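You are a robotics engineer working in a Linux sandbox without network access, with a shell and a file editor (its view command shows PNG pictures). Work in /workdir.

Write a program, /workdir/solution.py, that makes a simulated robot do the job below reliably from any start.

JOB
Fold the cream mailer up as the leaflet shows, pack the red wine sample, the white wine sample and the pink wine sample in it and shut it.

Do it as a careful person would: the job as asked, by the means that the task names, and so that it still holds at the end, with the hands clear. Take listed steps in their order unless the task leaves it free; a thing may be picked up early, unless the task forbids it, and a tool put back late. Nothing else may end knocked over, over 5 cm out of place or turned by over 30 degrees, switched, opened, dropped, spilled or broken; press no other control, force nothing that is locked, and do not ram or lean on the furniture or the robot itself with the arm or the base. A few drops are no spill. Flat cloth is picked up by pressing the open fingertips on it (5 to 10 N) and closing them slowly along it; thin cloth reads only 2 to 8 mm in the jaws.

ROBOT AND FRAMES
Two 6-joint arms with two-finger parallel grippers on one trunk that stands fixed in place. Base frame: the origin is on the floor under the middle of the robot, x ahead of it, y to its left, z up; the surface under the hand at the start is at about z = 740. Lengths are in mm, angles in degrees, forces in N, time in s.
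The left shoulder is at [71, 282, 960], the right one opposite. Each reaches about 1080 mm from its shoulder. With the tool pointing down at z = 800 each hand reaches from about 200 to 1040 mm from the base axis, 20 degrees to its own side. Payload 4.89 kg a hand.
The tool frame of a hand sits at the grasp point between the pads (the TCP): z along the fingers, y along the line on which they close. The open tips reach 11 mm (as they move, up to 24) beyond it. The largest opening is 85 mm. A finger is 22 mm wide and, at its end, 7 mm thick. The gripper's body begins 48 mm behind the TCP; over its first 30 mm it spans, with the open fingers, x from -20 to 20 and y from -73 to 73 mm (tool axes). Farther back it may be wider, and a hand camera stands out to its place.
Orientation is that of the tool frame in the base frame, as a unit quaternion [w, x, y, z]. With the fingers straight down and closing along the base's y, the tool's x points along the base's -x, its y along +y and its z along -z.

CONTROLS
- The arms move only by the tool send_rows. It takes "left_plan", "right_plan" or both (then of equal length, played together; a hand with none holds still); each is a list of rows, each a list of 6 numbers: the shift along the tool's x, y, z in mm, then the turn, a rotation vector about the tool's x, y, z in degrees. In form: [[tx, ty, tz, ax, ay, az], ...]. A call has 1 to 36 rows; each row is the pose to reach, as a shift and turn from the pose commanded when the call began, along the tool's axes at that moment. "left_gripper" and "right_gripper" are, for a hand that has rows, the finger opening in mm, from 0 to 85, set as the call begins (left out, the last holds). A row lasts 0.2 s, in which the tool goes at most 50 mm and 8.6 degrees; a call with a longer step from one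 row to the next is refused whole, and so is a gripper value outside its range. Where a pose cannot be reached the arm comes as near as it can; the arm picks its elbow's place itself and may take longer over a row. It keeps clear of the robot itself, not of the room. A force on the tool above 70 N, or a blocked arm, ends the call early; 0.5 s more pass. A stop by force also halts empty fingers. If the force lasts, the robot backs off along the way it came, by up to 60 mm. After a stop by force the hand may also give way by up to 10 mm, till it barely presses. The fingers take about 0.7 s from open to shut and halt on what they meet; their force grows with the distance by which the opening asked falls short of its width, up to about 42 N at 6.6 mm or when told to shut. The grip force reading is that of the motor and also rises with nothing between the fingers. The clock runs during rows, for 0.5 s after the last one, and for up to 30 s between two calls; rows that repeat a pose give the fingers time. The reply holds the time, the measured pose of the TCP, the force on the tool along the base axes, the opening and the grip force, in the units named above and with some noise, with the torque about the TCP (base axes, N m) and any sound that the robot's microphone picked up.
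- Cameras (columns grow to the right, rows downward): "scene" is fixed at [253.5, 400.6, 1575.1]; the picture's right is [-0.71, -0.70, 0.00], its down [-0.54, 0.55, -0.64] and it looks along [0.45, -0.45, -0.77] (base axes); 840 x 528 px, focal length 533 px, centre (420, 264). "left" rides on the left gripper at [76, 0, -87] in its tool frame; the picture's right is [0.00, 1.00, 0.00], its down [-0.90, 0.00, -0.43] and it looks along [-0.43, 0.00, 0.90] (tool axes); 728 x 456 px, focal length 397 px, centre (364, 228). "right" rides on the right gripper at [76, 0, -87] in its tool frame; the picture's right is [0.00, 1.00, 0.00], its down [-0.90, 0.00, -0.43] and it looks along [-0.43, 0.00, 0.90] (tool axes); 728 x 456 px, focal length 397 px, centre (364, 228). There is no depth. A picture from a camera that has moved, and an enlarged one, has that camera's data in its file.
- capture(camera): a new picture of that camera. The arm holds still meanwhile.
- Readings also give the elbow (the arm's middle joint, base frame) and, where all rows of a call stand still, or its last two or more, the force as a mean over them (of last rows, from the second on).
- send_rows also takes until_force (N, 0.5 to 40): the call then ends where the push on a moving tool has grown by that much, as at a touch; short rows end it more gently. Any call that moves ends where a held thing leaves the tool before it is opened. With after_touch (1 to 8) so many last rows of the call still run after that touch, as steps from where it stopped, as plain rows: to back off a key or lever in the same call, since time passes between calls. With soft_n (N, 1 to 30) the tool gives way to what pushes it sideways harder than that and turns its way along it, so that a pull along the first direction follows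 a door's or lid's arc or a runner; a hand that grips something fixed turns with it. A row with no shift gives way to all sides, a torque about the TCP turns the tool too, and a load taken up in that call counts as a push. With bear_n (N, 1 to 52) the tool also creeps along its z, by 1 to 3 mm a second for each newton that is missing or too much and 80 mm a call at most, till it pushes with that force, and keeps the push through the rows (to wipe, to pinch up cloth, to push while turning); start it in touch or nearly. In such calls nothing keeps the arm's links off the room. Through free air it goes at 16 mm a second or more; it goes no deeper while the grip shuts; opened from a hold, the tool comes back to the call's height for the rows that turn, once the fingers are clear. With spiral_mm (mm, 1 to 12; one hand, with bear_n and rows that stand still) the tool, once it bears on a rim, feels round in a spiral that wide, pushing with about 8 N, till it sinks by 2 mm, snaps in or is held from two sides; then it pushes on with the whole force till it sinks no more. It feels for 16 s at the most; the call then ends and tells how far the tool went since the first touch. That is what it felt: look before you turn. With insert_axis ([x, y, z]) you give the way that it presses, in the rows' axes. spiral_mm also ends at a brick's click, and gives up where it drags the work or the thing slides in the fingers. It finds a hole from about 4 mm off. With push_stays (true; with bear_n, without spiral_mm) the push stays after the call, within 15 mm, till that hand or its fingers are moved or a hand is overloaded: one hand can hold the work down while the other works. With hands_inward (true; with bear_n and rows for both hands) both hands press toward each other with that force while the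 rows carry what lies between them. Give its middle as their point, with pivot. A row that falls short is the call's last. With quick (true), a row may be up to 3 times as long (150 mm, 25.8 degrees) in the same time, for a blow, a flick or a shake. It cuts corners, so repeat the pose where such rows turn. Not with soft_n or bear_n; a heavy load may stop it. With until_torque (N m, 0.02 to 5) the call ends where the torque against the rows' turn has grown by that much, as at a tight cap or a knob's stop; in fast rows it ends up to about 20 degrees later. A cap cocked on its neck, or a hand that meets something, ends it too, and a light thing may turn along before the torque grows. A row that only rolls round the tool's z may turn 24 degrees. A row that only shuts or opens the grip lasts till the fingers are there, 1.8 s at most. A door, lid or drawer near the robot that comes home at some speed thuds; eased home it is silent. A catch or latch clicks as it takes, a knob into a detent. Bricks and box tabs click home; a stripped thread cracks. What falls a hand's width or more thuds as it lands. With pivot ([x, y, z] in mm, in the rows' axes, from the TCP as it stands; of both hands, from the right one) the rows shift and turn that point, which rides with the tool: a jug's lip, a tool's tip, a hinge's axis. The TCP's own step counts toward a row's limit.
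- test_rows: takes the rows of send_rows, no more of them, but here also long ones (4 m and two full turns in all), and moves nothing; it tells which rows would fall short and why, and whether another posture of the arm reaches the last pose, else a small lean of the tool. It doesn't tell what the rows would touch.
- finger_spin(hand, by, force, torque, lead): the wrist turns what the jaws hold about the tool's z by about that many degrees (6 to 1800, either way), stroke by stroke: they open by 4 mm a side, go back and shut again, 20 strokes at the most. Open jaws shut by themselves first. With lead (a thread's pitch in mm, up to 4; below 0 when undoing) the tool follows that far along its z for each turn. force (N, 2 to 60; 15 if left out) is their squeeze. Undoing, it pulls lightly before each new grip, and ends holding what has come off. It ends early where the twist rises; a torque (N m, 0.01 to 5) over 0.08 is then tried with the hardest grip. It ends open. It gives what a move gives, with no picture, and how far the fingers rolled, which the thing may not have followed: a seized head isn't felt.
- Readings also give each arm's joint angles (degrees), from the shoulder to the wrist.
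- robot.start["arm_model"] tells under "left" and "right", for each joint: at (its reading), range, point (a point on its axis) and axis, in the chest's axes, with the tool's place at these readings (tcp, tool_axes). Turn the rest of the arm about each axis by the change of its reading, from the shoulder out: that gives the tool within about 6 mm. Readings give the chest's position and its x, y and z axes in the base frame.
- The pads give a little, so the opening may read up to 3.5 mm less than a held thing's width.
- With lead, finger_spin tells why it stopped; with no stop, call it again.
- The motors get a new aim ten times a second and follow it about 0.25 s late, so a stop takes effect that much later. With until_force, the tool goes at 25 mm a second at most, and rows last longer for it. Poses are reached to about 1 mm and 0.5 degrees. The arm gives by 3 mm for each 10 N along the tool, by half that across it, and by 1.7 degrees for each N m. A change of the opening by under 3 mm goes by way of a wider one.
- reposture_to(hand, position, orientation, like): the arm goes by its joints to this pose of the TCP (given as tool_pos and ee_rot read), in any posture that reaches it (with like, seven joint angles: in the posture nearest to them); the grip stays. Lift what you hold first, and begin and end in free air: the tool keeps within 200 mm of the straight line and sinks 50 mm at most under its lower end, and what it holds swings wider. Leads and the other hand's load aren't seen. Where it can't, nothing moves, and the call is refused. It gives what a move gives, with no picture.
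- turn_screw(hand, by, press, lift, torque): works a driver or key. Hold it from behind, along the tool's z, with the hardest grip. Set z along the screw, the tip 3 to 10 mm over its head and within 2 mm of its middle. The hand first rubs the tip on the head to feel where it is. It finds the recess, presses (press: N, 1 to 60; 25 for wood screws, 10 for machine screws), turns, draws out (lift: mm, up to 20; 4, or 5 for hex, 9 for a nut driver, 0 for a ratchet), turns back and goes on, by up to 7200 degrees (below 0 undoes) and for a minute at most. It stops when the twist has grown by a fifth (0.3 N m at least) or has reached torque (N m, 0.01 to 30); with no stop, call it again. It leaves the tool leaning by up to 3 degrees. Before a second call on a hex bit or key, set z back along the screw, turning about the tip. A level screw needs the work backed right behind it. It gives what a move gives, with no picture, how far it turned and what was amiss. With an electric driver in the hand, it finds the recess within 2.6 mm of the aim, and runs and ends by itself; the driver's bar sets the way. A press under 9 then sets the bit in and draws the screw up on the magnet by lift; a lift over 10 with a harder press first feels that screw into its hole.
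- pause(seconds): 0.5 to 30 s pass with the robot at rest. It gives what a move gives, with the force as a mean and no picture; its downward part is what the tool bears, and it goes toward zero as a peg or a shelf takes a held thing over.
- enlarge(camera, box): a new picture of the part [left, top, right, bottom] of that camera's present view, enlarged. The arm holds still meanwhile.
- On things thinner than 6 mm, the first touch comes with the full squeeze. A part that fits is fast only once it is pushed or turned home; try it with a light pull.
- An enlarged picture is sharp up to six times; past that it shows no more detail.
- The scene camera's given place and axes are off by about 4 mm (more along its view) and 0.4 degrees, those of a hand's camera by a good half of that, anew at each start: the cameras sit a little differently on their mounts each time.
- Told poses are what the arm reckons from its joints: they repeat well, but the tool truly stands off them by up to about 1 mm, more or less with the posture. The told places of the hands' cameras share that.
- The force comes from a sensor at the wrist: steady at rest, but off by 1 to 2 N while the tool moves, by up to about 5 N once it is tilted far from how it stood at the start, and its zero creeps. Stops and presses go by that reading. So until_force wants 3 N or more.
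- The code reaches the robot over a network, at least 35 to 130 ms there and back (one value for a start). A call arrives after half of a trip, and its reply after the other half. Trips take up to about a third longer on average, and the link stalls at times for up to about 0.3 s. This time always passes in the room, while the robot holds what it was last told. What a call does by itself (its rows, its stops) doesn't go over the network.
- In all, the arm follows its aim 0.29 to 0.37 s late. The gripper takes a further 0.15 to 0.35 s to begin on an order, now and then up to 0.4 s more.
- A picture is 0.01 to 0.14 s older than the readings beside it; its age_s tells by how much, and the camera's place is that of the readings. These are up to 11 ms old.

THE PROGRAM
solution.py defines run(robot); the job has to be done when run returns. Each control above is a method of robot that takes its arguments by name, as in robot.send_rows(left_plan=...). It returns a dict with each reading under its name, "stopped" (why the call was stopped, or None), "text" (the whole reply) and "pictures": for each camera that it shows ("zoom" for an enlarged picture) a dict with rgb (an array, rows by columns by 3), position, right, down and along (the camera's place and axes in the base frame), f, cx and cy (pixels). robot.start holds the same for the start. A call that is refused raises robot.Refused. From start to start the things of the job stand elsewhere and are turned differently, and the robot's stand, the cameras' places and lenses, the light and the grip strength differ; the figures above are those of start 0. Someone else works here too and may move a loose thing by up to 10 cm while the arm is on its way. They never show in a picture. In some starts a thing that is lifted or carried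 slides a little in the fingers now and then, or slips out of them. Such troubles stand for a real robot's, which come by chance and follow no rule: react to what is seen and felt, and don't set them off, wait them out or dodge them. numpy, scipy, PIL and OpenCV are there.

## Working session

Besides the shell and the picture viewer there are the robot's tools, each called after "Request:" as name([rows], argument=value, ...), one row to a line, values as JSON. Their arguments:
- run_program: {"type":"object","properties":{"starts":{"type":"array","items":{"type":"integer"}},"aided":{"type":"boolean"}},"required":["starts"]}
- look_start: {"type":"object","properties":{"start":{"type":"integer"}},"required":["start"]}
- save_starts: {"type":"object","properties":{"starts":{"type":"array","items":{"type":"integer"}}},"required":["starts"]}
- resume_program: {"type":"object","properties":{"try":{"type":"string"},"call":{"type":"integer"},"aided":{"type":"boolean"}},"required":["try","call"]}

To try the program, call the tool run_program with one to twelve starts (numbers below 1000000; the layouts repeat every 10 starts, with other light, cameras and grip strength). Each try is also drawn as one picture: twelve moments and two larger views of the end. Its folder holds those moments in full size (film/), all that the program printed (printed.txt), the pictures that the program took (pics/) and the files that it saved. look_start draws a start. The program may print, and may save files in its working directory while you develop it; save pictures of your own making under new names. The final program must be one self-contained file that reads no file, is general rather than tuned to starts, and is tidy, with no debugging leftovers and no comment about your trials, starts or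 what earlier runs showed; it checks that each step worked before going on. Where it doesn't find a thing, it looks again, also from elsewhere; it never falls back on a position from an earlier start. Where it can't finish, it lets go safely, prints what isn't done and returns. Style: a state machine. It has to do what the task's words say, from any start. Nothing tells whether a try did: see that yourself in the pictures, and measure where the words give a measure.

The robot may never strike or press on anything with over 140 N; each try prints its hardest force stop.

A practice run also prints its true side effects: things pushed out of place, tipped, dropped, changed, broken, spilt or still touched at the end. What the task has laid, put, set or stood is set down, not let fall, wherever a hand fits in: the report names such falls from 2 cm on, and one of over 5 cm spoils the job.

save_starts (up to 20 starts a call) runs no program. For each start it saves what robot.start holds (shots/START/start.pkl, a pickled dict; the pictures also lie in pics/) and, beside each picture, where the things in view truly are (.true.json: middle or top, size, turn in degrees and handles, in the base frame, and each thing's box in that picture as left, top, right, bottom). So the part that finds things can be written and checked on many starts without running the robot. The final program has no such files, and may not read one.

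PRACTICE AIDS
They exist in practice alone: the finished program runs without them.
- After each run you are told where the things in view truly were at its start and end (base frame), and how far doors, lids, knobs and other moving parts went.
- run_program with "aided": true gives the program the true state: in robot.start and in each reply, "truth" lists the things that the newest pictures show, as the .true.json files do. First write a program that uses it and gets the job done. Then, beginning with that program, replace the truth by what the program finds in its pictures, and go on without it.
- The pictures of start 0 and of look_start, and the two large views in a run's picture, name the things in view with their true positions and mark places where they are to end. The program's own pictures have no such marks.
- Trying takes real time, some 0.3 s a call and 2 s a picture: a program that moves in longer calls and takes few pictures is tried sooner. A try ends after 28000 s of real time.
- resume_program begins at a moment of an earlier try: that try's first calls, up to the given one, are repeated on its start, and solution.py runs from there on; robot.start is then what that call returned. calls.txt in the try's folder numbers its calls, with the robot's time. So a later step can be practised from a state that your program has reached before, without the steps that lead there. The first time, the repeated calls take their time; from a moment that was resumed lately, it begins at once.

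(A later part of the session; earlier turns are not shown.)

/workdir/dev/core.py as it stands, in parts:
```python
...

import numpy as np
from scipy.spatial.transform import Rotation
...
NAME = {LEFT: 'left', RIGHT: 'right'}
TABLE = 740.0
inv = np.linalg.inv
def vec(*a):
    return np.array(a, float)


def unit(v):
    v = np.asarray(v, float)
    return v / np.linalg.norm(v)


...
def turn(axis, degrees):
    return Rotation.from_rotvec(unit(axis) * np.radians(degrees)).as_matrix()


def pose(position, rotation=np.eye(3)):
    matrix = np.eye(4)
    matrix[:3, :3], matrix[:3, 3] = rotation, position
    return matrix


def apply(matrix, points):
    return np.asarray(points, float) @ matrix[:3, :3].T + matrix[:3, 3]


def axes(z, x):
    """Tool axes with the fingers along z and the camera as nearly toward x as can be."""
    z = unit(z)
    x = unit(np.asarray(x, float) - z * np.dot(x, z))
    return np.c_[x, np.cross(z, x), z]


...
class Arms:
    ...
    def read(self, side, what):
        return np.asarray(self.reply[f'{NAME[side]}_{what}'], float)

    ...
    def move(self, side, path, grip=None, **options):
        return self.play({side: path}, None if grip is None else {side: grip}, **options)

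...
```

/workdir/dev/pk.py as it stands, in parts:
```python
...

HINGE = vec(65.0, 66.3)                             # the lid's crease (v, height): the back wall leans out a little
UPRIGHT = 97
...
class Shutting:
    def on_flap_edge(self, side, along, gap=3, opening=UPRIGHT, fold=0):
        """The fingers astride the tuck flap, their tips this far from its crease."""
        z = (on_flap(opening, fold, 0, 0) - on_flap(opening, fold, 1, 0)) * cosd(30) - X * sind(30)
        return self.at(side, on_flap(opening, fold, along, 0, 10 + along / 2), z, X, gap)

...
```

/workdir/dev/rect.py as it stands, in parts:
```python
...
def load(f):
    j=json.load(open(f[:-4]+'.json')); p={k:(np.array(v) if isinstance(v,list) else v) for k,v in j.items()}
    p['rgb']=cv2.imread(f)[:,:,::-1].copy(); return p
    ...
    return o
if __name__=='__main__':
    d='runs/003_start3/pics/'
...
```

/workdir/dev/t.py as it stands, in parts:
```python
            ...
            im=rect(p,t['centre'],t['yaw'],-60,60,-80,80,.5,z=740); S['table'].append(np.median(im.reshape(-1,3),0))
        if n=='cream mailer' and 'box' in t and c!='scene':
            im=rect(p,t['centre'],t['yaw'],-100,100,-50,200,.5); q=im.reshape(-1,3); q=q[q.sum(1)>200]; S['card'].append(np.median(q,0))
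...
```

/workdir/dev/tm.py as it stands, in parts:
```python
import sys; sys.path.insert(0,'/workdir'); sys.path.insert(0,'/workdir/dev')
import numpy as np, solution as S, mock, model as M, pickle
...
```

```bash
cd /workdir/dev; cat > eyes.py <<'E'


# ---------------------------------------------------------------- what the things look like

HALF_WIDTH, HALF_LENGTH, WALL = 58.5, 103.2, 65.2   # creases of the mailer's floor; height of a wall
SKIN = 1.5                                          # half the card's thickness


class Shape:
    """Flat convex sheets, each given as {name: (parent, outline)}; its first edge is the crease to its parent."""

    def __init__(self, sheets, skin):
        self.skin, self.creases, self.borders = skin, {}, []
        rim, outward, owner = [], [], []
        for index, (name, (parent, outline)) in enumerate(sheets.items()):
            corners = np.c_[outline, np.full(len(outline), skin)]
            normals = []
            for a, b in zip(corners, np.roll(corners, -1, axis=0)):
                normal = unit(np.cross(b - a, Z))
                normals.append(normal * np.sign(normal @ (a - corners.mean(0))))
                count = max(1, round(np.linalg.norm(b - a) / 6))
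                rim += [a + (b - a) * (k + 0.5) / count for k in range(count)]
                outward += normals[-1:] * count
                owner += [index] * count
            self.creases[name] = parent, corners[0], np.cross(Z, normals[0])
            self.borders.append((np.array(normals), np.sum(normals * corners, axis=1)))
        self.rim, self.outward, self.owner = map(np.array, (rim, outward, owner))


def mailer_shape():
    """The flat blank: u across it, v from the front wall toward the lid."""
    def across(*half):
        return [(-half[0][0], half[0][1]), *half, *[(-u, v) for u, v in half[:0:-1]]]

    def strip(u0, v0, u1, v1):
        return [(u0, -v0), (u0, v0), (u1, v1), (u1, -v1)]
    sheets = {'floor': (None, across((HALF_LENGTH, -HALF_WIDTH), (HALF_LENGTH, HALF_WIDTH))),
              'front wall': ('floor', across((100, -HALF_WIDTH), (100, -123.7))),
              'back wall': ('floor', across((100, HALF_WIDTH), (100, 123.7))),
              'lid': ('back wall', across((93, 123.7), (93, 237))),
              'tuck flap': ('lid', across((88.5, 237), (88.5, 279), (82, 292), (69, 297.5)))}
    ear = [(100, 122), (100, 61.5), (151, 61.5), (155, 66), (155, 106), (130, 120)]
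    wing = [(92, 231), (92, 126), (101, 127), (111, 131), (121, 138), (141, 161), (149, 174), (149, 211)]
    for side, name in NAME.items():
        for part, parent, outline in (('front ear', 'front wall', np.multiply(ear, (1, -1))),
                                      ('back ear', 'back wall', ear),
                                      ('wing', 'lid', wing),
                                      ('outer wall', 'floor', strip(HALF_LENGTH, 60, 168.3, 60)),
                                      ('wall top', f'{name} outer wall', strip(168.3, 56.7, 175.1, 56.7)),
                                      ('inner wall', f'{name} wall top', strip(175.1, 56.4, 239, 53.5))):
            sheets[f'{name} {part}'] = parent, np.multiply(outline, (side, 1))
    return Shape(sheets, SKIN)


MAILER = mailer_shape()
BOTTLE = Shape({'body': (None, [(-22, -47.5), (22, -47.5), (23, 15), (19, 25), (10, 29), (-10, 29), (-19, 25), (-23, 15)]),
                'cap': ('body', [(-5, 29), (5, 29), (6, 48), (-6, 48)])}, 8.5)


class Thing:
    """A shape somewhere on the table, with its creases bent by these angles."""

    def __init__(self, shape, place, angles=()):
        self.shape, self.place, self.angles = shape, place, dict(angles)
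        frames = {}
        for name, (parent, point, axis) in shape.creases.items():
            frames[name] = frames[parent] if parent else place
            if self.angles.get(name):
                rotation = turn(axis, self.angles[name])
                frames[name] = frames[name] @ pose(point - rotation @ point, rotation)
        self.frames = np.array(list(frames.values()))

    def changed(self, move=(0, 0, 0), angles=()):
        """The thing after a move (x, y, turn) and with some other angles."""
        place = pose(self.place[:3, 3] + (move[0], move[1], 0), turn(Z, move[2]) @ self.place[:3, :3])
        return Thing(self.shape, place, {**self.angles, **dict(angles)})

    def rim(self, step=0):
        frames = self.frames[self.shape.owner]
        return np.einsum('nij,nj->ni', frames[:, :3, :3], self.shape.rim + step) + frames[:, :3, 3]

    def distance(self, origin, rays):
        """How far each ray goes till it meets the thing."""
        nearest = np.full(len(rays), np.inf)
        for frame, (normals, limits) in zip(self.frames, self.shape.borders):
            start, ways = apply(inv(frame), origin), rays @ frame[:3, :3]
            far = (self.shape.skin - start[2]) / np.where(abs(ways[:, 2]) < 1e-6, 1e-6, ways[:, 2])
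            hit = (far > 0) & ((start + far[:, None] * ways) @ normals.T <= limits).all(1)
            nearest[hit] = np.minimum(nearest, far)[hit]
        return nearest


# ---------------------------------------------------------------- finding them in pictures

class View:
    """A picture of a hand's camera. The table is green; card and bottles are warm; the gripper is neither."""

    def __init__(self, side, picture):
        self.side = side
        self.told = pose(picture['position'], axes(picture['along'], picture['right']))
        self.camera = self.told
        self.focal, self.centre = picture['f'], vec(picture['cx'], picture['cy']) - 0.5
        self.rgb = cv2.GaussianBlur(np.asarray(picture['rgb'], np.float32), (0, 0), 0.9)
        red, green, blue = cv2.split(self.rgb)
        self.warmth = red - 0.75 * green
        self.green = np.float32((red < 0.89 * green - 1) & (blue < green))
        self.warm = np.float32((red > 0.92 * green) & (self.warmth > 14))

    def project(self, points):
        local = apply(inv(self.camera), points)
        return self.centre + self.focal * local[..., :2] / np.maximum(local[..., 2:], 10)

    def rays(self, pixels):
        ways = np.c_[pixels - self.centre, np.full(len(pixels), self.focal)] @ self.camera[:3, :3].T
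        return ways / np.linalg.norm(ways, axis=1, keepdims=True)

    @staticmethod
    def sample(layer, pixels):
        """The layer's values at these pixels; 0 outside the picture."""
        return ndimage.map_coordinates(layer, np.moveaxis(pixels[..., ::-1], -1, 0), order=1)


class Trace:
    """Where a view should show the rim of a thing."""

    def __init__(self, view, thing):
        self.view, shape = view, thing.shape
        self.points = thing.rim()
        pixels = view.project(self.points)
        towards = lambda step: view.project(thing.rim(step)) - pixels
        normals = towards(np.cross(Z, shape.outward))[:, ::-1] * (1, -1)
        normals *= (np.sign(np.sum(normals * towards(shape.outward), axis=1)) / (np.hypot(*normals.T) + 1e-9))[:, None]
        self.normals = normals
        self.pixels = pixels + normals * abs(np.sum(normals * towards(shape.skin * Z), axis=1))[:, None]
        eye = view.camera[:3, 3]
        self.depth = np.linalg.norm(self.points - eye, axis=1)
        framed = (abs(pixels - view.centre) < view.centre - 4).all(1)
        self.seen = framed & (thing.distance(eye, view.rays(pixels)) > self.depth - 4)
        self.outline = self.seen & np.isinf(thing.distance(eye, view.rays(self.pixels + 5 * normals)))

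    def across(self, layer, steps):
        return self.view.sample(layer, self.pixels[:, None] + np.asarray(steps)[:, None] * self.normals[:, None])

    def edges(self, reach):
        """Which points of the outline have a step from warm to green within reach, and how far out it lies."""
        view, steps = self.view, np.arange(-reach - 3, reach + 4)
        warmth = self.across(view.warmth, steps)
        drop = np.maximum(warmth[:, :-2] - warmth[:, 2:], 0)
        fitting = (self.across(view.warm, steps[:-6]) > 0.5) & (self.across(view.green, steps[6:]) > 0.5)
        merit = drop[:, 2:-2] * fitting / (1 + (steps[3:-3] / reach) ** 2)
        weights = np.take_along_axis(drop, merit.argmax(1)[:, None] + np.arange(5), axis=1) ** 2
        offsets = steps[3:-3][merit.argmax(1)] + weights @ np.arange(-2, 3) / (weights.sum(1) + 1e-6)
        return self.outline & (merit.max(1) > 3), offsets


def matches(thing, views):
    """Whether the views bear the thing's outline out."""
    good = bad = 0
    for view in views:
        trace = Trace(view, thing)
        found, offsets = trace.edges(6)
        close = found & (abs(offsets) < 2.5)
        good += close.sum()
        bad += (trace.outline & ~close & (found | (trace.across(view.green, [-5])[:, 0] > 0.5))).sum()
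    return good >= 22 and good > 1.5 * bad


def search(thing, views, span, step, turns):
    """The best of all moves on a grid: warm just inside the outline, green just outside."""
    line = np.arange(-span, span + 1, step)
    shifts = np.stack(np.meshgrid(line, line, 0), axis=-1).reshape(-1, 1, 3)
    middle, score = thing.place[:3, 3], np.zeros((len(turns), len(shifts)))
    for k, angle in enumerate(turns):
        for view in views:
            trace = Trace(view, thing.changed((0, 0, angle)))
            chosen = np.flatnonzero(trace.outline)[::1 + step // 5]
            pixels, depth = trace.pixels[chosen], trace.depth[chosen, None]
            aside = trace.normals[chosen] * 0.7 * step * view.focal / depth
            inner, outer = (view.project(view.camera[:3, 3] + depth * view.rays(pixels + s * aside) + shifts) for s in (-1, 1))
            score[k] += (view.sample(view.warm, inner) * view.sample(view.green, outer) - 0.5 * view.sample(view.green, inner)).sum(1)
    k, best = np.unravel_index(score.argmax(), score.shape)
    return thing.changed((*shifts[best, 0, :2], turns[k]))


def fit(thing, views, free=(), mounts=None):
    """Moves the thing, and bends its free creases, till its outline lies on the edges in the views.

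    With mounts, a dict, it also finds how each camera sits on its hand, and notes that there."""
    sides = list(NAME) if mounts is not None else []
    spread = np.r_[30, 30, 8, [6] * len(free), [2.5, 2.5, 2.5, 0.25, 0.25, 0.25] * len(sides)]

    def varied(change):
        for side, c in zip(sides, change[3 + len(free):].reshape(-1, 6)):
            mounts[side] = pose(c[:3], Rotation.from_rotvec(c[3:], degrees=True).as_matrix())
            for view in views:
                if view.side == side:
                    view.camera = view.told @ mounts[side]
        return thing.changed(change, {name: thing.angles.get(name, 0) + c for name, c in zip(free, change[3:])})

    def misfit(change, marks):
        rim = varied(change).rim()
        gaps = [np.sum((view.project(rim[found]) - goal) * normals, axis=1) for view, found, goal, normals in marks]
        return np.r_[np.concatenate(gaps), 2 * change / spread]
    change = np.zeros(len(spread))
    for reach in (20, 12, 7, 4, 3):
        marks = []
        for view in views:
            trace = Trace(view, varied(change))
            found, offsets = trace.edges(reach)
            goal = view.project(trace.points) + offsets[:, None] * trace.normals
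            marks.append((view, found, goal[found], trace.normals[found]))
        change = least_squares(misfit, change, args=(marks,), loss='cauchy', f_scale=reach / 3, x_scale=spread, max_nfev=6).x
    return varied(change)


class Chart:
    """The table top as the views show it, in cells."""
    CELL = 4

    def __init__(self, views, height=0):
        self.points = np.stack(np.meshgrid(np.arange(400, 1300, self.CELL), np.arange(-800, 800, self.CELL),
                                           TABLE + height, indexing='ij'), axis=-1)[:, :, 0]
        pixels = [view.project(self.points) for view in views]
        self.green = sum(view.sample(view.green, p) for view, p in zip(views, pixels))
        self.warm = sum(view.sample(view.warm, p) for view, p in zip(views, pixels))

    def share(self, layer, outer, inner=-1):
        """For each cell, which share of the ring round it is set in the layer."""
        reach = outer // self.CELL
        radius = np.hypot(*np.mgrid[-reach:reach + 1, -reach:reach + 1]) * self.CELL
        ring = np.float32((radius > inner) & (radius <= outer))
        return cv2.filter2D(np.float32(layer), -1, ring / ring.sum(), borderType=cv2.BORDER_CONSTANT)

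    def islands(self):
        """Places where something of a bottle's size lies on the green, the likeliest first."""
        score = self.share(self.warm > self.green, 24) * self.share(self.green > 0.5, 76, 60)
        peaks = (score > 0.3) & (score == ndimage.maximum_filter(score, 15))
        return self.points[peaks][np.argsort(-score[peaks])]
E
sed -i 's/^import numpy as np$/import cv2\nimport numpy as np\nfrom scipy import ndimage\nfrom scipy.optimize import least_squares/' core.py
cat > v1.py <<'E'
import sys,time,json; sys.path.insert(0,'/workdir/dev')
exec(open('/workdir/dev/core.py').read()); exec(open('/workdir/dev/eyes.py').read())
from rect import load
np.set_printoptions(precision=1,suppress=True,linewidth=200)
def heading_of(m): return np.degrees(np.arctan2(m[1,0],m[0,0]))
def show(view,*things):
    im=np.uint8(view.rgb).copy()
    for thing in things:
        t=Trace(view,thing); f,o=t.edges(6)
        for p,s,ol,ff,oo in zip(t.pixels,t.seen,t.outline,f,o):
            if s: cv2.circle(im,tuple(np.round(p).astype(int).tolist()),2 if ol else 1,(0,0,255) if ff and abs(oo)<2.5 else (255,0,0) if ol else (255,0,255),-1)
    return im
def sheet(ims,cols,sc=.6):
    ims=[cv2.resize(i,None,fx=sc,fy=sc,interpolation=cv2.INTER_AREA) for i in ims]
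    while len(ims)%cols: ims.append(ims[0]*0)
    cv2.imwrite('/workdir/pics/m.png',np.vstack([np.hstack(ims[i:i+cols]) for i in range(0,len(ims),cols)])[:,:,::-1])
if __name__=='__main__':
  ims=[]
  for k in range(10):
    V=[View(s,load(f'/workdir/shots/{k}/pics/000_{n}.png')) for s,n in NAME.items()]
    T={t['name']:t for c in('left','right','scene') for t in json.load(open(f'/workdir/shots/{k}/pics/000_{c}.true.json'))['things']}
    t0=time.time()
    m=search(Thing(MAILER,pose((800,0,TABLE))),V,300,20,range(0,360,6)); m=search(m,V,24,8,range(-6,7,3)); t1=time.time()
    m=fit(m,V); t=T['cream mailer']
    print(k,m.place[:2,3]-t['centre'][:2],round(heading_of(m.place)-t['yaw'],1),matches(m,V),round(t1-t0,1),round(time.time()-t1,1))
    B=[]
    for p in Chart(V,9).islands():
        b=fit(search(Thing(BOTTLE,pose((p[0],p[1],TABLE))),V,16,4,range(0,360,15)),V); ok=matches(b,V)
        n,t=min(((n,t) for n,t in T.items() if 'wine' in n),key=lambda c:np.linalg.norm(c[1]['centre'][:2]-p[:2]))
        print('   ',p,ok,n[:5],b.place[:2,3]-t['centre'][:2],round((heading_of(b.place)-t['yaw']+180)%360-180,1))
        if ok: B.append(b)
    ims+=[show(v,m,*B) for v in V]
  sheet(ims,4)
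E
time python3 v1.py
```

```text
0 [0.3 0.1] -0.1 True 2.3 0.2
    [896. 252. 749.] True white [1.5 1.1] 3.1
    [896. 256. 749.] True white [1.5 1.1] 3.1
    [892. 264. 749.] True white [1.5 1.1] 3.1
    [892. 260. 749.] True white [1.5 1.1] 3.1
    [892. 256. 749.] True white [1.5 1.1] 3.1
    [892. 252. 749.] True white [1.5 1.1] 3.1
    [884. 268. 749.] True white [1.5 1.1] 3.1
    [888. 260. 749.] True white [1.5 1.1] 3.1
    [888. 268. 749.] True white [1.5 1.1] 3.1
    [888. 264. 749.] True white [1.5 1.1] 3.1
    [692. 316. 749.] True red w [ 2.6 -0.5] -0.1
    [688. 324. 749.] True red w [ 2.6 -0.5] -0.1
    [688. 332. 749.] True red w [ 2.6 -0.5] -0.1
    [688. 328. 749.] True red w [ 2.6 -0.5] -0.1
    [692. 324. 749.] True red w [ 2.6 -0.5] -0.1
    [692. 328. 749.] True red w [ 2.6 -0.5] -0.1
    [692. 320. 749.] True red w [ 2.6 -0.5] -0.1
    [ 804. -388.  749.] True pink  [0.7 3.6] 1.6
    [820. 108. 749.] True white [ -69. -141.] -136.2
    [ 680. -288.  749.] False pink  [-132.8  111.3] 95.3
    [ 884. -272.  749.] False pink  [ 68.6 139.4] 54.0
    [ 976. -240.  749.] False pink  [163.6 169.1] 2.6
    [696.  48. 749.] False red w [  10.8 -278.6] -41.6
    [960. -48. 749.] False white [  72.  -317.6] -30.8
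    [964. -48. 749.] False white [  72.  -317.6] -30.8
    [ 988. -144.  749.] False pink  [192.5 249.1] 4.0
    [ 988. -140.  749.] False pink  [192.5 249.1] 4.0
    [960. 104. 749.] False white [  85. -165.] -149.0
    [ 584. -500.  749.] False pink  [-227.7 -100.1] 20.8
    [ 584. -496.  749.] False pink  [-227.7  -96.8] 20.9
    [ 584. -532.  749.] False pink  [-227.9 -134.2] 20.9
    [ 584. -528.  749.] False pink  [-227.9 -130.2] 20.9
    [ 584. -408.  749.] False pink  [-227.6  -12.8] 21.3
    [ 584. -412.  749.] False pink  [-227.5  -16.1] 21.3
    [ 584. -416.  749.] False pink  [-227.5  -19.8] 21.3
    [ 584. -420.  749.] False pink  [-227.5  -23.3] 21.3
    [ 584. -424.  749.] False pink  [-227.5  -26.8] 21.3
    [ 584. -428.  749.] False pink  [-227.5  -30.7] 21.3
    [ 584. -432.  749.] False pink  [-227.5  -34.6] 21.3
    [ 584. -436.  749.] False pink  [-227.5  -38.5] 21.3
    [ 584. -440.  749.] False pink  [-227.5  -40.7] 21.3
    [ 584. -444.  749.] False pink  [-227.5  -51.3] 21.3
    [ 584. -448.  749.] False pink  [-227.5  -54.4] 21.3
    [ 584. -452.  749.] False pink  [-227.5  -57.9] 21.3
    [ 584. -456.  749.] False pink  [-227.5  -61.6] 21.3
    [ 584. -460.  749.] False pink  [-227.5  -63.8] 21.3
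    [ 584. -464.  749.] False pink  [-227.5  -66.1] 21.2
    [ 584. -468.  749.] False pink  [-227.5  -69.3] 21.2
    [ 584. -472.  749.] False pink  [-227.5  -73.8] 21.2
    [ 584. -476.  749.] False pink  [-227.6  -77.6] 21.1
    [ 584. -480.  749.] False pink  [-227.6  -80.8] 21.1
    [ 584. -484.  749.] False pink  [-227.6  -85.6] 21.1
    [ 584. -488.  749.] False pink  [-227.6  -87.8] 21.1
    [ 584. -492.  749.] False pink  [-227.6  -91.8] 21.0
    [ 584. -404.  749.] False pink  [-227.6   -9.7] 21.3
    [ 584. -396.  749.] False pink  [-227.6   -2.4] 21.3
    [ 584. -400.  749.] False pink  [-227.6   -6.1] 21.3
    [ 584. -512.  749.] False pink  [-227.8 -107.1] 20.8
    [ 584. -524.  749.] False pink  [-227.9 -126.6] 20.8
    [ 584. -520.  749.] False pink  [-227.9 -122.6] 20.8
    [ 584. -516.  749.] False pink  [-227.8 -110.9] 20.8
    [ 584. -504.  749.] False pink  [-227.7  -98.2] 20.9
    [ 584. -508.  749.] False pink  [-227.7 -101.8] 20.9
    [592.  56. 749.] False red w [-109.  -273.2] 172.9
    [820. 580. 749.] False red w [124.  272.6] 82.9
    [896. 520. 749.] False white [ 12.8 253.8] 95.0
    [ 760. -236.  749.] False pink  [-42.3 168.6] -91.2
    [884.   8. 749.] False white [ -22.  -248.1] 45.2
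    [740. 600. 749.] False red w [ 40.  272.3] 82.8
    [776. 604. 749.] False red w [104.  272.7] -99.2
    [ 852. -480.  749.] False pink  [  4.5 -42.8] 75.8
1 [-0.7 -2. ] 0.9 True 2.3 0.2
    [ 800. -480.  749.] True pink  [ 1.2 -3.9] -0.2
    [ 800. -476.  749.] True pink  [ 1.2 -3.9] -0.2
    [ 800. -484.  749.] True pink  [ 1.2 -3.9] -0.2
    [ 808. -472.  749.] True pink  [ 1.2 -3.9] -0.2
    [ 804. -472.  749.] True pink  [ 1.2 -3.9] -0.2
    [ 804. -476.  749.] True pink  [ 1.2 -3.9] -0.2
    [ 804. -480.  749.] True pink  [ 1.2 -3.9] -0.2
    [944. 212. 749.] True white [-2.8  2.1] 0.5
    [ 804. -484.  749.] True pink  [ 1.2 -3.9] -0.2
    [772. 184. 749.] True red w [5.6 1.8] -0.5
    [776. 184. 749.] True red w [5.6 1.8] -0.5
    [780. 184. 749.] True red w [5.6 1.8] -0.5
    [768. 184. 749.] True red w [5.6 1.8] -0.5
    [776. 180. 749.] True red w [5.6 1.8] -0.5
    [772. 180. 749.] True red w [5.6 1.8] -0.5
    [780. 180. 749.] True red w [5.6 1.8] -0.5
    [ 736. -368.  749.] False pink  [-74.  100.9] -81.5
    [732.  64. 749.] False red w [ -43.7 -115.1] 0.8
    [928. -40. 749.] False white [ -26.3 -261.6] 104.8
    [ 920. -272.  749.] False pink  [119.6 193.8] 164.5
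    [ 828. -740.  749.] False pink  [  31.7 -278.4] -83.6
    [756. 348. 749.] False red w [ -7.1 174.1] 41.3
    [1124. -344.  749.] False pink  [339.2 151. ] 18.1
    [ 976. -100.  749.] False white [  12.9 -318.8] 174.0
    [680. 536. 749.] False red w [-134.9  366.4] -1.6
    [580. 368. 749.] False red w [-201.9  201.6] -89.8
    [580. 364. 749.] False red w [-201.9  201.6] -89.8
    [580.  68. 749.] False red w [-201.1 -147. ] 88.3
    [580.  84. 749.] False red w [-201.1 -132.9] 88.3
    [580.  88. 749.] False red w [-201.1 -129.5] 88.3
    [580.  76. 749.] False red w [-201.1 -140.2] 88.3
    [580.  72. 749.] False red w [-201.1 -143.4] 88.3
    [580. 192. 749.] False red w [-201.3   13.4] -90.0
    [580. 188. 749.] False red w [-201.3   10.1] -90.0
    [580. 196. 749.] False red w [-201.4   18.3] -89.8
    [580. 200. 749.] False red w [-201.5   22.9] -89.8
    [580. 212. 749.] False red w [-201.5   37.1] -89.9
    [580. 216. 749.] False red w [-201.6   41.5] -89.8
    [580. 204. 749.] False red w [-201.5   29.9] -89.8
    [580.  80. 749.] False red w [-201.1 -136.3] 88.3
    [580. 100. 749.] False red w [-201.1  -47.3] -90.2
    [580. 104. 749.] False red w [-201.1  -47.3] -90.2
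    [580. 108. 749.] False red w [-201.1  -47.3] -90.2
    [580. 112. 749.] False red w [-201.1  -47.3] -90.2
    [580. 116. 749.] False red w [-201.1  -47.3] -90.2
    [580. 120. 749.] False red w [-201.1  -47.3] -90.2
    [580.  92. 749.] False red w [-201.1  -47.3] -90.2
    [580.  96. 749.] False red w [-201.1  -47.3] -90.2
    [580. 132. 749.] False red w [-201.1  -36.6] -90.2
    [580. 136. 749.] False red w [-201.1  -34.2] -90.2
    [580. 140. 749.] False red w [-201.1  -31.2] -90.2
    [580. 144. 749.] False red w [-201.1  -29.1] -90.2
    [580. 148. 749.] False red w [-201.2  -22.6] -90.1
    [580. 152. 749.] False red w [-201.2  -22.6] -90.1
    [580. 156. 749.] False red w [-201.2  -19.4] -90.1
    [580. 160. 749.] False red w [-201.2  -14.8] -90.1
    [580. 164. 749.] False red w [-201.2  -10.5] -90.0
    [580. 168. 749.] False red w [-201.2   -7.3] -90.1
    [580. 172. 749.] False red w [-201.2    1.6] -90.2
    [580. 176. 749.] False red w [-201.2    3.1] -90.1
    [580. 180. 749.] False red w [-201.2    4.7] -90.1
    [580. 184. 749.] False red w [-201.2    7.1] -90.1
    [580. 124. 749.] False red w [-201.1  -47.3] -90.2
    [580. 128. 749.] False red w [-201.1  -41.3] -90.2
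    [580. 208. 749.] False red w [-201.5   33.8] -89.9
    [580. 244. 749.] False red w [-201.5   65.9] -90.4
    [580. 236. 749.] False red w [-201.5   59.9] -90.2
    [580. 240. 749.] False red w [-201.5   62.4] -90.3
    [580. 232. 749.] False red w [-201.5   55.4] -90.1
    [580. 228. 749.] False red w [-201.5   51.7] -90.0
    [580. 220. 749.] False red w [-201.6   43.5] -89.9
    [580. 224. 749.] False red w [-201.6   48.7] -90.0
    [ 588. -580.  749.] False pink  [-219.3 -140.4] -174.2
    [ 588. -616.  749.] False pink  [-218.7 -166.7] 8.2
    [ 588. -620.  749.] False pink  [-218.6 -176.2] -172.8
    [ 588. -624.  749.] False pink  [-218.6 -176.2] -172.8
    [ 588. -628.  749.] False pink  [-218.6 -176.2] -172.8
    [ 588. -632.  749.] False pink  [-218.6 -176.2] -172.8
    [ 588. -636.  749.] False pink  [-218.6 -176.2] -172.8
    [ 588. -640.  749.] False pink  [-218.5 -190.6] -173.3
    [ 588. -644.  749.] False pink  [-218.6 -186.3] 8.0
    [ 588. -584.  749.] False pink  [-219.3 -140.4] -174.2
    [ 588. -588.  749.] False pink  [-219.3 -140.4] -174.2
    [ 588. -592.  749.] False pink  [-219.3 -140.4] -174.2
    [ 588. -596.  749.] False pink  [-219.3 -140.4] -174.2
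    [ 588. -600.  749.] False pink  [-219.3 -140.4] -174.2
    [ 588. -604.  749.] False pink  [-219.3 -140.4] -174.2
    [ 588. -608.  749.] False pink  [-219.3 -140.4] -174.2
    [ 588. -612.  749.] False pink  [-219.3 -140.4] -174.2
    [ 588. -560.  749.] False pink  [-219.1 -112.7] -174.3
    [ 588. -568.  749.] False pink  [-219.2 -116.2] -174.4
    [ 588. -520.  749.] False pink  [-218.8  -78.5] -175.2
    [ 588. -572.  749.] False pink  [-219.2 -122.3] -174.4
    [ 588. -576.  749.] False pink  [-219.3 -137.1] -174.2
    [ 588. -516.  749.] False pink  [-218.7  -74.3] -175.2
    [ 588. -564.  749.] False pink  [-219.1 -115. ] -174.3
    [ 904. -640.  749.] False pink  [ 110.2 -159. ] -123.0
    [804. -16. 749.] False red w [  43.3 -206.2] -75.4
    [ 592. -388.  749.] False pink  [-217.4   44.5] -172.9
    [ 592. -384.  749.] False pink  [-217.7  132.7] 7.4
    [1128. -260.  749.] False pink  [341.2 210.2] 173.3
    [1128. -264.  749.] False pink  [341.2 210.2] 173.3
    [1128. -256.  749.] False pink  [342.4 225. ] 172.5
    [ 676. -732.  749.] False pink  [-122.3 -277.5] -84.1
2 [1.5 0.2] 0.8 True 1.4 0.1
    [892. 528. 749.] True white [-2.  1.] 2.5
    [ 844. -192.  749.] True pink  [ 2.8 -0.1] 2.7
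    [ 848. -200.  749.] True pink  [ 2.8 -0.1] 2.7
    [ 848. -196.  749.] True pink  [ 2.8 -0.1] 2.7
    [ 848. -188.  749.] True pink  [ 2.8 -0.1] 2.7
    [ 844. -188.  749.] True pink  [ 2.8 -0.1] 2.7
    [ 848. -184.  749.] True pink  [ 2.8 -0.1] 2.7
    [ 852. -196.  749.] True pink  [ 2.8 -0.1] 2.7
    [892. 524. 749.] True white [-2.  1.] 2.5
    [ 852. -192.  749.] True pink  [ 2.8 -0.1] 2.7
    [ 852. -188.  749.] True pink  [ 2.8 -0.1] 2.7
    [888. 524. 749.] True white [-2.  1.] 2.5
    [ 840. -188.  749.] True pink  [ 2.8 -0.1] 2.7
    [ 848. -192.  749.] True pink  [ 2.8 -0.1] 2.7
    [ 844. -196.  749.] True pink  [ 2.8 -0.1] 2.7
    [736. 504. 749.] True red w [ 4.3 -1. ] -1.7
    [840.  -8. 749.] False pink  [ -0.8 182.4] -14.2
    [844.  -8. 749.] False pink  [ -0.8 182.4] -14.2
    [868. 388. 749.] False white [ -30.7 -147.9] 36.9
    [672. 380. 749.] False red w [ -67.6 -105.7] -47.2
    [672. 384. 749.] False red w [ -67.6 -105.7] -47.2
    [ 760. -304.  749.] False pink  [ -87.3 -103. ] 130.8
    [960. 368. 749.] False white [  68.1 -171.8] 88.5
    [704.  52. 749.] False pink  [-118.8  224.1] -98.0
    [800. 712. 749.] False white [-100.5  193.2] -26.0
    [ 836. -328.  749.] False pink  [ -29.6 -124.3] -70.5
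    [580. 464. 749.] False red w [-156.3    0.3] -165.3
    [580. 468. 749.] False red w [-156.3    0.3] -165.3
    [580. 480. 749.] False red w [-156.3    0.3] -165.3
    [580. 484. 749.] False red w [-156.3    0.3] -165.3
    [580. 472. 749.] False red w [-156.3    0.3] -165.3
    [580. 476. 749.] False red w [-156.3    0.3] -165.3
    [580. 592. 749.] False red w [-156.3  105.6] -165.2
    [580. 596. 749.] False red w [-156.3  109.1] -165.2
    [580. 600. 749.] False red w [-156.3  112.4] -165.2
    [580. 604. 749.] False red w [-156.3  116.1] -165.1
    [580. 608. 749.] False red w [-156.4  120.1] -165.1
    [580. 612. 749.] False red w [-156.4  122.3] -165.1
    [580. 488. 749.] False red w [-156.3    0.3] -165.3
    [580. 492. 749.] False red w [-156.3    0.3] -165.3
    [580. 496. 749.] False red w [-156.3   21.7] -165.3
    [580. 500. 749.] False red w [-156.3   25.4] -165.3
    [580. 504. 749.] False red w [-156.3   -0.1] 13.3
    [580. 508. 749.] False red w [-156.3   -0.1] 13.3
    [580. 512. 749.] False red w [-156.3   -0.1] 13.3
    [580. 516. 749.] False red w [-156.3   -0.1] 13.3
    [580. 520. 749.] False red w [-156.3   -0.1] 13.3
    [580. 524. 749.] False red w [-156.3   -0.1] 13.3
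    [580. 528. 749.] False red w [-156.3   -0.1] 13.3
    [580. 532. 749.] False red w [-156.3   54.8] -165.3
    [580. 536. 749.] False red w [-156.2   58.5] -165.3
    [580. 540. 749.] False red w [-156.2   61.1] -165.3
    [580. 544. 749.] False red w [-156.2   64.7] -165.3
    [580. 548. 749.] False red w [-156.2   68.1] -165.3
    [580. 552. 749.] False red w [-156.2   72. ] -165.3
    [580. 556. 749.] False red w [-156.2   75.1] -165.3
    [580. 560. 749.] False red w [-156.3   78.3] -165.3
    [580. 564. 749.] False red w [-156.3   83.5] -165.3
    [580. 568. 749.] False red w [-156.3   87.3] -165.3
    [580. 572. 749.] False red w [-156.3   89.6] -165.3
    [580. 576. 749.] False red w [-156.3   92.7] -165.3
    [580. 580. 749.] False red w [-156.3   96.4] -165.3
    [580. 584. 749.] False red w [-156.3   99.9] -165.3
    [580. 588. 749.] False red w [-156.3  102.2] -165.2
    [ 584. -300.  749.] False pink  [-268.1 -145.3] -133.8
    [ 584. -296.  749.] False pink  [-268.1 -128.2] -133.8
    [ 584. -292.  749.] False pink  [-268.1 -128.2] -133.8
    [ 584. -288.  749.] False pink  [-268.1 -128.2] -133.8
    [ 584. -284.  749.] False pink  [-268.1 -120.6] -133.8
    [ 584. -280.  749.] False pink  [-268.1 -120.6] -133.8
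    [ 584. -276.  749.] False pink  [-268.1 -103.5] -133.7
    [ 584. -272.  749.] False pink  [-268.1 -114. ] -133.8
    [ 584. -268.  749.] False pink  [-268.1 -110.3] -133.7
    [ 584. -264.  749.] False pink  [-268.1 -106.8] -133.8
    [ 584. -260.  749.] False pink  [-268.1 -103.5] -133.7
    [ 584. -212.  749.] False pink  [-268.1  -60.1] -133.8
    [ 584. -208.  749.] False pink  [-268.1  -56.1] -133.7
    [ 584. -204.  749.] False pink  [-268.1  -53.4] -133.8
    [ 584. -200.  749.] False pink  [-268.1  -49.9] -133.8
    [ 584. -196.  749.] False pink  [-268.1  -46. ] -133.8
    [ 584. -192.  749.] False pink  [-268.1  -42.5] -133.8
    [ 584. -188.  749.] False pink  [-268.1  -39. ] -133.8
    [ 584. -184.  749.] False pink  [-268.1  -35.5] -133.8
    [ 584. -180.  749.] False pink  [-268.1  -31.7] -133.8
    [ 584. -176.  749.] False pink  [-268.1  -27.9] -133.8
    [ 584. -172.  749.] False pink  [-268.1  -19.8] -133.8
    [ 584. -168.  749.] False pink  [-268.1  -15.5] -133.8
    [ 584. -164.  749.] False pink  [-268.2   78.2] 47.9
    [ 584. -160.  749.] False pink  [-268.1   57.4] 47.8
    [ 584. -156.  749.] False pink  [-268.1   60.6] 47.8
    [ 584. -152.  749.] False pink  [-268.1   63.9] 47.8
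    [ 584. -148.  749.] False pink  [-268.1   67.4] 47.8
    [ 584. -144.  749.] False pink  [-268.2   70.6] 47.9
    [ 584. -140.  749.] False pink  [-268.1   74. ] 47.9
    [ 584. -136.  749.] False pink  [-268.2   78.2] 47.9
    [ 584. -132.  749.] False pink  [-268.2   78.5] 47.8
< truncated lines 275-734 >
...[-129.5   53.5] 114.6
    [584. 532. 749.] False red w [-129.2  127.8] 114.5
    [584. 504. 749.] False red w [-129.2  127.8] 114.5
    [584. 508. 749.] False red w [-129.2  127.8] 114.5
    [584. 520. 749.] False red w [-129.2  127.8] 114.5
    [584. 536. 749.] False red w [-129.2  131.9] 114.6
    [584. 512. 749.] False red w [-129.2  127.8] 114.5
    [584. 516. 749.] False red w [-129.2  127.8] 114.5
    [584. 528. 749.] False red w [-129.2  127.8] 114.5
    [584. 524. 749.] False red w [-129.2  127.8] 114.5
    [ 856. -460.  749.] False pink  [119.4 -66.6] 50.3
    [720. 216. 749.] False red w [  18.7 -193.8] -113.7
7 [2.8 0.8] -0.2 True 1.7 0.1
    [936. 256. 749.] True red w [4.9 1. ] 0.6
    [764. 432. 749.] True white [5.2 1.5] 0.5
    [940. 256. 749.] True red w [4.9 1. ] 0.6
    [756. 428. 749.] True white [5.2 1.5] 0.5
    [940. 252. 749.] True red w [4.9 1. ] 0.6
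    [ 776. -328.  749.] True pink  [ 3.7 -2.3] -1.8
    [ 780. -328.  749.] True pink  [ 3.7 -2.3] -1.8
    [684. 196. 749.] True white [ -70.9 -232.3] 179.6
    [ 792. -216.  749.] False pink  [ 10.6 104.5] 12.0
    [956. -84. 749.] True pink  [159.1 242.9] -33.1
    [892. 156. 749.] False red w [-51.5 -97.2] 150.5
    [ 680. -160.  749.] False pink  [-98.6 167. ] -68.6
    [1004.    8.  749.] False red w [  68.1 -226.1] -152.9
    [1004.    4.  749.] False red w [  68.1 -226.1] -152.9
    [968. 120. 749.] False red w [  21.3 -135.1] -62.7
    [ 584. -440.  749.] False pink  [-199.1 -145.4] -96.9
    [ 584. -376.  749.] False pink  [-199.   -86.8] -96.5
    [ 584. -436.  749.] False pink  [-199.1 -142.1] -96.9
    [ 584. -432.  749.] False pink  [-199.1 -136.9] -96.9
    [ 584. -428.  749.] False pink  [-199.1 -133.2] -96.9
    [ 584. -424.  749.] False pink  [-199.1 -130.5] -96.9
    [ 584. -420.  749.] False pink  [-199.1 -126.4] -96.9
    [ 584. -416.  749.] False pink  [-199.1 -122.2] -96.9
    [ 584. -412.  749.] False pink  [-199.1 -120.6] -96.9
    [ 584. -408.  749.] False pink  [-199.1 -116.3] -96.9
    [ 584. -404.  749.] False pink  [-199.  -110.7] -96.8
    [ 584. -400.  749.] False pink  [-199. -106.] -96.7
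    [ 584. -396.  749.] False pink  [-199.  -102.4] -96.7
    [ 584. -392.  749.] False pink  [-199.   -99.1] -96.7
    [ 584. -388.  749.] False pink  [-199.   -96.7] -96.7
    [ 584. -384.  749.] False pink  [-199.   -92.9] -96.6
    [ 584. -380.  749.] False pink  [-199.   -89.5] -96.5
    [ 584. -196.  749.] False pink  [-199.7  105.4] 84.9
    [ 584. -192.  749.] False pink  [-199.7  109.4] 84.9
    [584. 268. 749.] False white [-173.9 -197.4] 77.2
    [584. 272. 749.] False white [-173.8 -187.5] 77.2
    [584. 276. 749.] False white [-173.8 -184.7] 77.2
    [584. 280. 749.] False white [-173.8 -181.3] 77.2
    [584. 284. 749.] False white [-173.8 -178. ] 77.2
    [584. 288. 749.] False white [-173.8 -174.4] 77.2
    [584. 292. 749.] False white [-173.8 -170.5] 77.2
    [584. 296. 749.] False white [-173.8 -167. ] 77.2
    [584. 300. 749.] False white [-173.8 -163.8] 77.2
    [584. 304. 749.] False white [-173.8 -122.2] -101.3
    [584. 308. 749.] False white [-173.8 -119.2] -101.3
    [584. 312. 749.] False white [-173.7  -99.4] -101.3
    [584. 316. 749.] False white [-173.7  -96.4] -101.3
    [584. 320. 749.] False white [-173.7  -92.6] -101.3
    [584. 324. 749.] False white [-173.7  -89.4] -101.3
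    [ 584. -372.  749.] False pink  [-199.   -83.2] -96.5
    [ 584. -368.  749.] False pink  [-199.   -80.7] -96.4
    [ 584. -364.  749.] False pink  [-199.   -77.1] -96.5
    [ 584. -360.  749.] False pink  [-199.  -74.] -96.5
    [ 584. -356.  749.] False pink  [-199.1  -70.7] -96.5
    [ 584. -352.  749.] False pink  [-199.1  -67.1] -96.5
    [ 584. -348.  749.] False pink  [-199.4  -25.8] -96.5
    [ 584. -344.  749.] False pink  [-199.4  -22.5] -96.6
    [ 584. -340.  749.] False pink  [-199.5  -19.3] -96.6
    [ 584. -336.  749.] False pink  [-199.5  -16.6] -96.7
    [ 584. -332.  749.] False pink  [-199.5  -16.6] -96.7
    [ 584. -328.  749.] False pink  [-199.6  -10.2] -96.8
    [ 584. -324.  749.] False pink  [-199.6  -10.2] -96.8
    [ 584. -320.  749.] False pink  [-199.6  -10.2] -96.8
    [ 584. -200.  749.] False pink  [-199.7   98.4] 84.9
    [584. 384. 749.] False white [-173.6  -35.8] -101.3
    [584. 380. 749.] False white [-173.6  -39.3] -101.3
    [584. 376. 749.] False white [-173.6  -41.4] -101.4
    [584. 372. 749.] False white [-173.6  -45.2] -101.3
    [584. 368. 749.] False white [-173.6  -47.7] -101.4
    [584. 364. 749.] False white [-173.6  -49.5] -101.4
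    [584. 360. 749.] False white [-173.7  -54.3] -101.3
    [584. 356. 749.] False white [-173.7  -57.4] -101.3
    [584. 352. 749.] False white [-173.7  -61.4] -101.4
    [584. 348. 749.] False white [-173.7  -65.1] -101.4
    [584. 344. 749.] False white [-173.7  -67. ] -101.4
    [584. 340. 749.] False white [-173.7  -72.3] -101.4
    [584. 336. 749.] False white [-173.7  -74.3] -101.4
    [584. 332. 749.] False white [-173.7  -79.3] -101.4
    [584. 328. 749.] False white [-173.7  -81.9] -101.3
    [584. 388. 749.] False white [-173.6  -32.7] -101.3
    [584. 416. 749.] False white [-173.6   -7.6] -101.3
    [584. 444. 749.] False white [-173.6   21.6] -101.4
    [584. 440. 749.] False white [-173.6   13.2] -101.3
    [584. 436. 749.] False white [-173.6   10.2] -101.3
    [584. 432. 749.] False white [-173.6    6.8] -101.3
    [584. 428. 749.] False white [-173.6    3.5] -101.3
    [584. 424. 749.] False white [-173.6   -0. ] -101.3
    [584. 420. 749.] False white [-173.6   -3.7] -101.3
    [584. 408. 749.] False white [-173.6  -14.4] -101.3
    [584. 412. 749.] False white [-173.6  -11.1] -101.3
    [584. 396. 749.] False white [-173.6  -25.2] -101.3
    [584. 400. 749.] False white [-173.6  -21.3] -101.3
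    [584. 404. 749.] False white [-173.6  -18.3] -101.3
    [584. 392. 749.] False white [-173.6  -29.1] -101.3
    [584. 548. 749.] False white [-173.6  123.7] -101.6
    [804. 560. 749.] False white [ 60.5 132.9] -151.8
    [704. 652. 749.] False white [ -5.1 223.3] -12.7
    [ 848. -404.  749.] False pink  [ 66.5 -67.1] -45.5
    [ 836. -124.  749.] False pink  [ 48.3 209.4] 167.0
    [768. 132. 749.] False red w [-165.7 -118. ] -58.6
8 [ 2.  -1.7] 0.1 True 1.4 0.1
    [808. 292. 749.] False red w [ 5.9 -3.2] -4.1
    [812. 284. 749.] False red w [ 5.9 -3.2] -4.1
    [812. 288. 749.] False red w [ 5.9 -3.2] -4.1
    [816. 284. 749.] False red w [ 5.9 -3.2] -4.1
    [804. 296. 749.] False red w [ 5.9 -3.2] -4.1
    [808. 284. 749.] False red w [ 5.9 -3.2] -4.1
    [808. 288. 749.] False red w [ 5.9 -3.2] -4.1
    [676. 324. 749.] True white [ 2.8 -2.3] -0.8
    [ 700. -432.  749.] True pink  [  2.1 -22.4] 179.8
    [ 788. -216.  749.] False pink  [ 84.1 187.6] 102.9
    [ 792. -216.  749.] False pink  [ 84.1 187.6] 102.9
    [1100.  188.  749.] False red w [ 315.6 -113.4] 58.7
    [944. -72. 749.] False red w [ 126.5 -355.9] 136.0
    [864. 164. 749.] False red w [  44.8 -143.5] 89.2
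    [ 776. -336.  749.] False pink  [65.9 59.3] -94.7
    [680. 196. 749.] False white [  23.4 -135. ] 74.0
    [844. 588. 749.] False red w [ 32.3 302. ] 54.1
    [ 676. -168.  749.] False pink  [-27.4 240.5] -152.4
    [964. 136. 749.] False red w [ 156.5 -168.5] -41.7
    [680. 588. 749.] False white [ 27.3 273.3] -26.3
    [ 580. -432.  749.] False pink  [-126.9  -27. ] 175.9
    [ 580. -428.  749.] False pink  [-126.9  -24.5] 175.9
    [ 580. -424.  749.] False pink  [-126.8  -19.4] 176.0
    [ 580. -420.  749.] False pink  [-126.8  -14.5] 176.0
    [ 580. -400.  749.] False pink  [-126.7    4.9] 176.3
    [ 580. -396.  749.] False pink  [-126.7    9.3] 176.3
    [ 580. -392.  749.] False pink  [-126.6   11.5] 176.3
    [ 580. -388.  749.] False pink  [-126.6   14.3] 176.3
    [ 580. -416.  749.] False pink  [-126.8  -12.8] 176.0
    [ 580. -412.  749.] False pink  [-126.8   -6.6] 176.0
    [ 580. -408.  749.] False pink  [-126.7   -2.4] 176.2
    [ 580. -404.  749.] False pink  [-126.7    1.8] 176.2
    [ 580. -372.  749.] False pink  [-126.7   26.2] 176.2
    [ 580. -376.  749.] False pink  [-126.6   23.7] 176.3
    [ 580. -380.  749.] False pink  [-126.7   20.9] 176.3
    [ 580. -384.  749.] False pink  [-126.6   18. ] 176.3
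    [ 580. -356.  749.] False pink  [-126.7   40.5] 176.2
    [ 580. -360.  749.] False pink  [-126.7   36.7] 176.2
    [ 580. -364.  749.] False pink  [-126.7   33.6] 176.2
    [ 580. -368.  749.] False pink  [-126.7   29.5] 176.2
    [ 580. -348.  749.] False pink  [-126.7   48.3] 176.2
    [ 580. -208.  749.] False pink  [-126.9  213. ] -2.2
    [ 580. -352.  749.] False pink  [-126.7   44.9] 176.2
    [592. 448. 749.] False white [-78.1 158. ] 63.5
    [592. 460. 749.] False white [-78.1 157.2] 63.5
    [592. 456. 749.] False white [-78.1 161.8] 63.5
    [592. 452. 749.] False white [-78.1 157.2] 63.5
    [592. 464. 749.] False white [-78.1 157.2] 63.5
    [592. 492. 749.] False white [-78.8 212.6] -117.8
    [592. 476. 749.] False white [-78.4 166.3] -117.0
    [592. 468. 749.] False white [-78.3 159.7] -117.0
    [592. 472. 749.] False white [-78.3 159.7] -117.0
    [592. 484. 749.] False white [-78.3 167.5] -116.9
    [592. 488. 749.] False white [-78.5 179.5] -117.3
    [592. 480. 749.] False white [-78.4 166.3] -117.0
    [1100. -148.  749.] False pink  [410.1 245.2] -2.7
    [592. 396. 749.] False white [-78.5  72.6] -118.1
    [944. 540. 749.] False red w [145.2 238.7] -92.0
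    [740. 132. 749.] False red w [ -52.8 -166.9] 79.7
    [ 824. -116.  749.] False pink  [130.2 291.4] 113.6
9 [-0.   0.4] 0.1 True 1.5 0.1
    [884. 384. 749.] True red w [-0.4 -0.6] 0.6
    [ 776. -268.  749.] True pink  [-1.7 -0.7] -0.5
    [948. 228. 749.] True red w [  69.1 -159.9] 149.3
    [776. 552. 749.] True white [-3.5 -3.9] -0.5
    [ 708. -124.  749.] False pink  [-72.6 146.2] 153.5
    [744. 264. 749.] False red w [-130.4 -131. ] -65.1
    [1036. -116.  749.] False pink  [275.2 145.1] -11.7
    [ 840. -104.  749.] False pink  [ 53.9 166.9] 49.2
    [ 844. -100.  749.] False pink  [ 68.7 181.9] -125.3
    [ 760. -536.  749.] False pink  [ -15.8 -280.9] -175.4
    [968.  84. 749.] False red w [  87.8 -299.3] -111.8
    [968.  80. 749.] False red w [  87.8 -299.3] -111.8
    [ 580. -436.  749.] False pink  [-205.5 -160.6] 94.2
    [ 580. -432.  749.] False pink  [-205.5 -156.9] 94.2
    [ 580. -428.  749.] False pink  [-205.5 -156.9] 94.2
    [ 580. -424.  749.] False pink  [-205.5 -156.9] 94.2
    [ 580. -368.  749.] False pink  [-205.5 -125.7] 93.8
    [ 580. -364.  749.] False pink  [-205.4 -122. ] 93.8
    [ 580. -360.  749.] False pink  [-205.4 -118.1] 93.8
    [ 580. -356.  749.] False pink  [-205.4 -114.4] 93.8
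    [ 580. -420.  749.] False pink  [-205.5 -156.9] 94.2
    [ 580. -416.  749.] False pink  [-205.5 -156.9] 94.2
    [ 580. -412.  749.] False pink  [-205.5 -156.9] 94.2
    [ 580. -408.  749.] False pink  [-205.5 -156.9] 94.2
    [ 580. -404.  749.] False pink  [-205.5 -156.9] 94.2
    [ 580. -400.  749.] False pink  [-205.5 -156.9] 94.2
    [ 580. -396.  749.] False pink  [-205.5 -153.8] 94.2
    [ 580. -392.  749.] False pink  [-205.5 -151. ] 94.2
    [ 580. -388.  749.] False pink  [-205.5 -148. ] 94.2
    [ 580. -384.  749.] False pink  [-205.5 -141.6] 94.1
    [ 580. -376.  749.] False pink  [-205.5 -133.4] 93.9
    [ 580. -372.  749.] False pink  [-205.5 -129.6] 93.9
    [ 580. -304.  749.] False pink  [-205.1  -71.1] 94.2
    [ 580. -300.  749.] False pink  [-205.1  -66.2] 94.2
    [ 580. -296.  749.] False pink  [-205.1  -62.6] 94.2
    [ 580. -292.  749.] False pink  [-205.1  -59.4] 94.2
    [ 580. -288.  749.] False pink  [-205.1  -55.6] 94.2
    [ 580. -284.  749.] False pink  [-205.1  -51.8] 94.2
    [ 580. -136.  749.] False pink  [-204.1   90.6] 94.0
    [ 580. -132.  749.] False pink  [-204.1   94. ] 94.0
    [ 580. -128.  749.] False pink  [-204.1   98. ] 93.9
    [ 580. -124.  749.] False pink  [-204.1  101. ] 93.9
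    [ 580. -120.  749.] False pink  [-204.1  105. ] 93.9
    [ 580. -116.  749.] False pink  [-204.1  109.1] 93.9
    [ 580. -100.  749.] False pink  [-203.8  177. ] -84.3
    [580. -96. 749.] False pink  [-203.8  179.8] -84.3
    [580. -92. 749.] False pink  [-203.8  183.9] -84.3
    [580. -88. 749.] False pink  [-203.8  187.9] -84.3
    [580. -84. 749.] False pink  [-203.8  191.8] -84.3
    [580. -80. 749.] False pink  [-203.8  195.7] -84.3
    [580. -76. 749.] False pink  [-203.7  198. ] -84.3
    [580. -72. 749.] False pink  [-203.8  200.7] -84.3
    [ 580. -352.  749.] False pink  [-205.4 -110.6] 93.9
    [ 580. -348.  749.] False pink  [-205.3 -106.6] 93.9
    [ 580. -344.  749.] False pink  [-205.3 -102.7] 93.9
    [ 580. -340.  749.] False pink  [-205.3  -98.7] 94.0
    [ 580. -336.  749.] False pink  [-205.2  -94.8] 94.0
    [ 580. -332.  749.] False pink  [-205.2  -91.5] 94.1
    [ 580. -328.  749.] False pink  [-205.1  -87.5] 94.1
    [ 580. -324.  749.] False pink  [-205.1  -86. ] 94.2
    [ 580. -320.  749.] False pink  [-205.1  -82.3] 94.2
    [ 580. -316.  749.] False pink  [-205.1  -79.4] 94.2
    [ 580. -312.  749.] False pink  [-205.1  -77.2] 94.2
    [ 580. -308.  749.] False pink  [-205.1  -74. ] 94.2
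    [580. 380. 749.] False white [-195.5 -160. ] -138.2
    [580. 376. 749.] False white [-195.5 -163.3] -138.2
    [580. 372. 749.] False white [-195.5 -166.4] -138.3
    [580. 368. 749.] False white [-195.5 -169.8] -138.3
    [580. 364. 749.] False white [-195.5 -173.3] -138.4
    [580. -44. 749.] False pink  [-203.8  205.5] 94.0
    [580. -48. 749.] False pink  [-203.7  222.6] -84.3
    [580. -52. 749.] False pink  [-203.7  218.9] -84.3
    [580. -56. 749.] False pink  [-203.7  215.5] -84.3
    [580. -60. 749.] False pink  [-203.7  212.1] -84.3
    [580. -64. 749.] False pink  [-203.7  208.3] -84.3
    [580. -68. 749.] False pink  [-203.7  205.1] -84.3
    [580. 384. 749.] False white [-195.5 -156.4] -138.2
    [580. 388. 749.] False white [-195.5 -152.8] -138.2
    [580. 392. 749.] False white [-195.5 -149.1] -138.2
    [580. 396. 749.] False white [-195.5 -143.3] -138.2
    [580. 444. 749.] False white [-195.4  -69.9] -138.3
    [580. 440. 749.] False white [-195.4 -103.8] -138.2
    [580. 436. 749.] False white [-195.4 -103.8] -138.2
    [580. 432. 749.] False white [-195.4 -111.1] -138.3
    [580. 428. 749.] False white [-195.4 -115.8] -138.3
    [580. 424. 749.] False white [-195.4 -122.5] -138.4
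    [580. 420. 749.] False white [-195.4 -125.9] -138.4
    [580. 416. 749.] False white [-195.4 -128. ] -138.4
    [580. 412. 749.] False white [-195.4 -130.8] -138.4
    [580. 408. 749.] False white [-195.4 -133.7] -138.4
    [580. 404. 749.] False white [-195.5 -136.1] -138.3
    [580. 400. 749.] False white [-195.5 -139.1] -138.3
    [580. 544. 749.] False white [-194.8   18.1] -138.2
    [672. 248. 749.] False red w [-209.7 -140. ] 153.4
    [692. -12. 749.] False pink  [-72.  257.8] 170.8
    [852. 200. 749.] False red w [ -35.6 -196.9] 137.2
real	1m31.680s
user	1m31.423s
sys	0m0.224s
```

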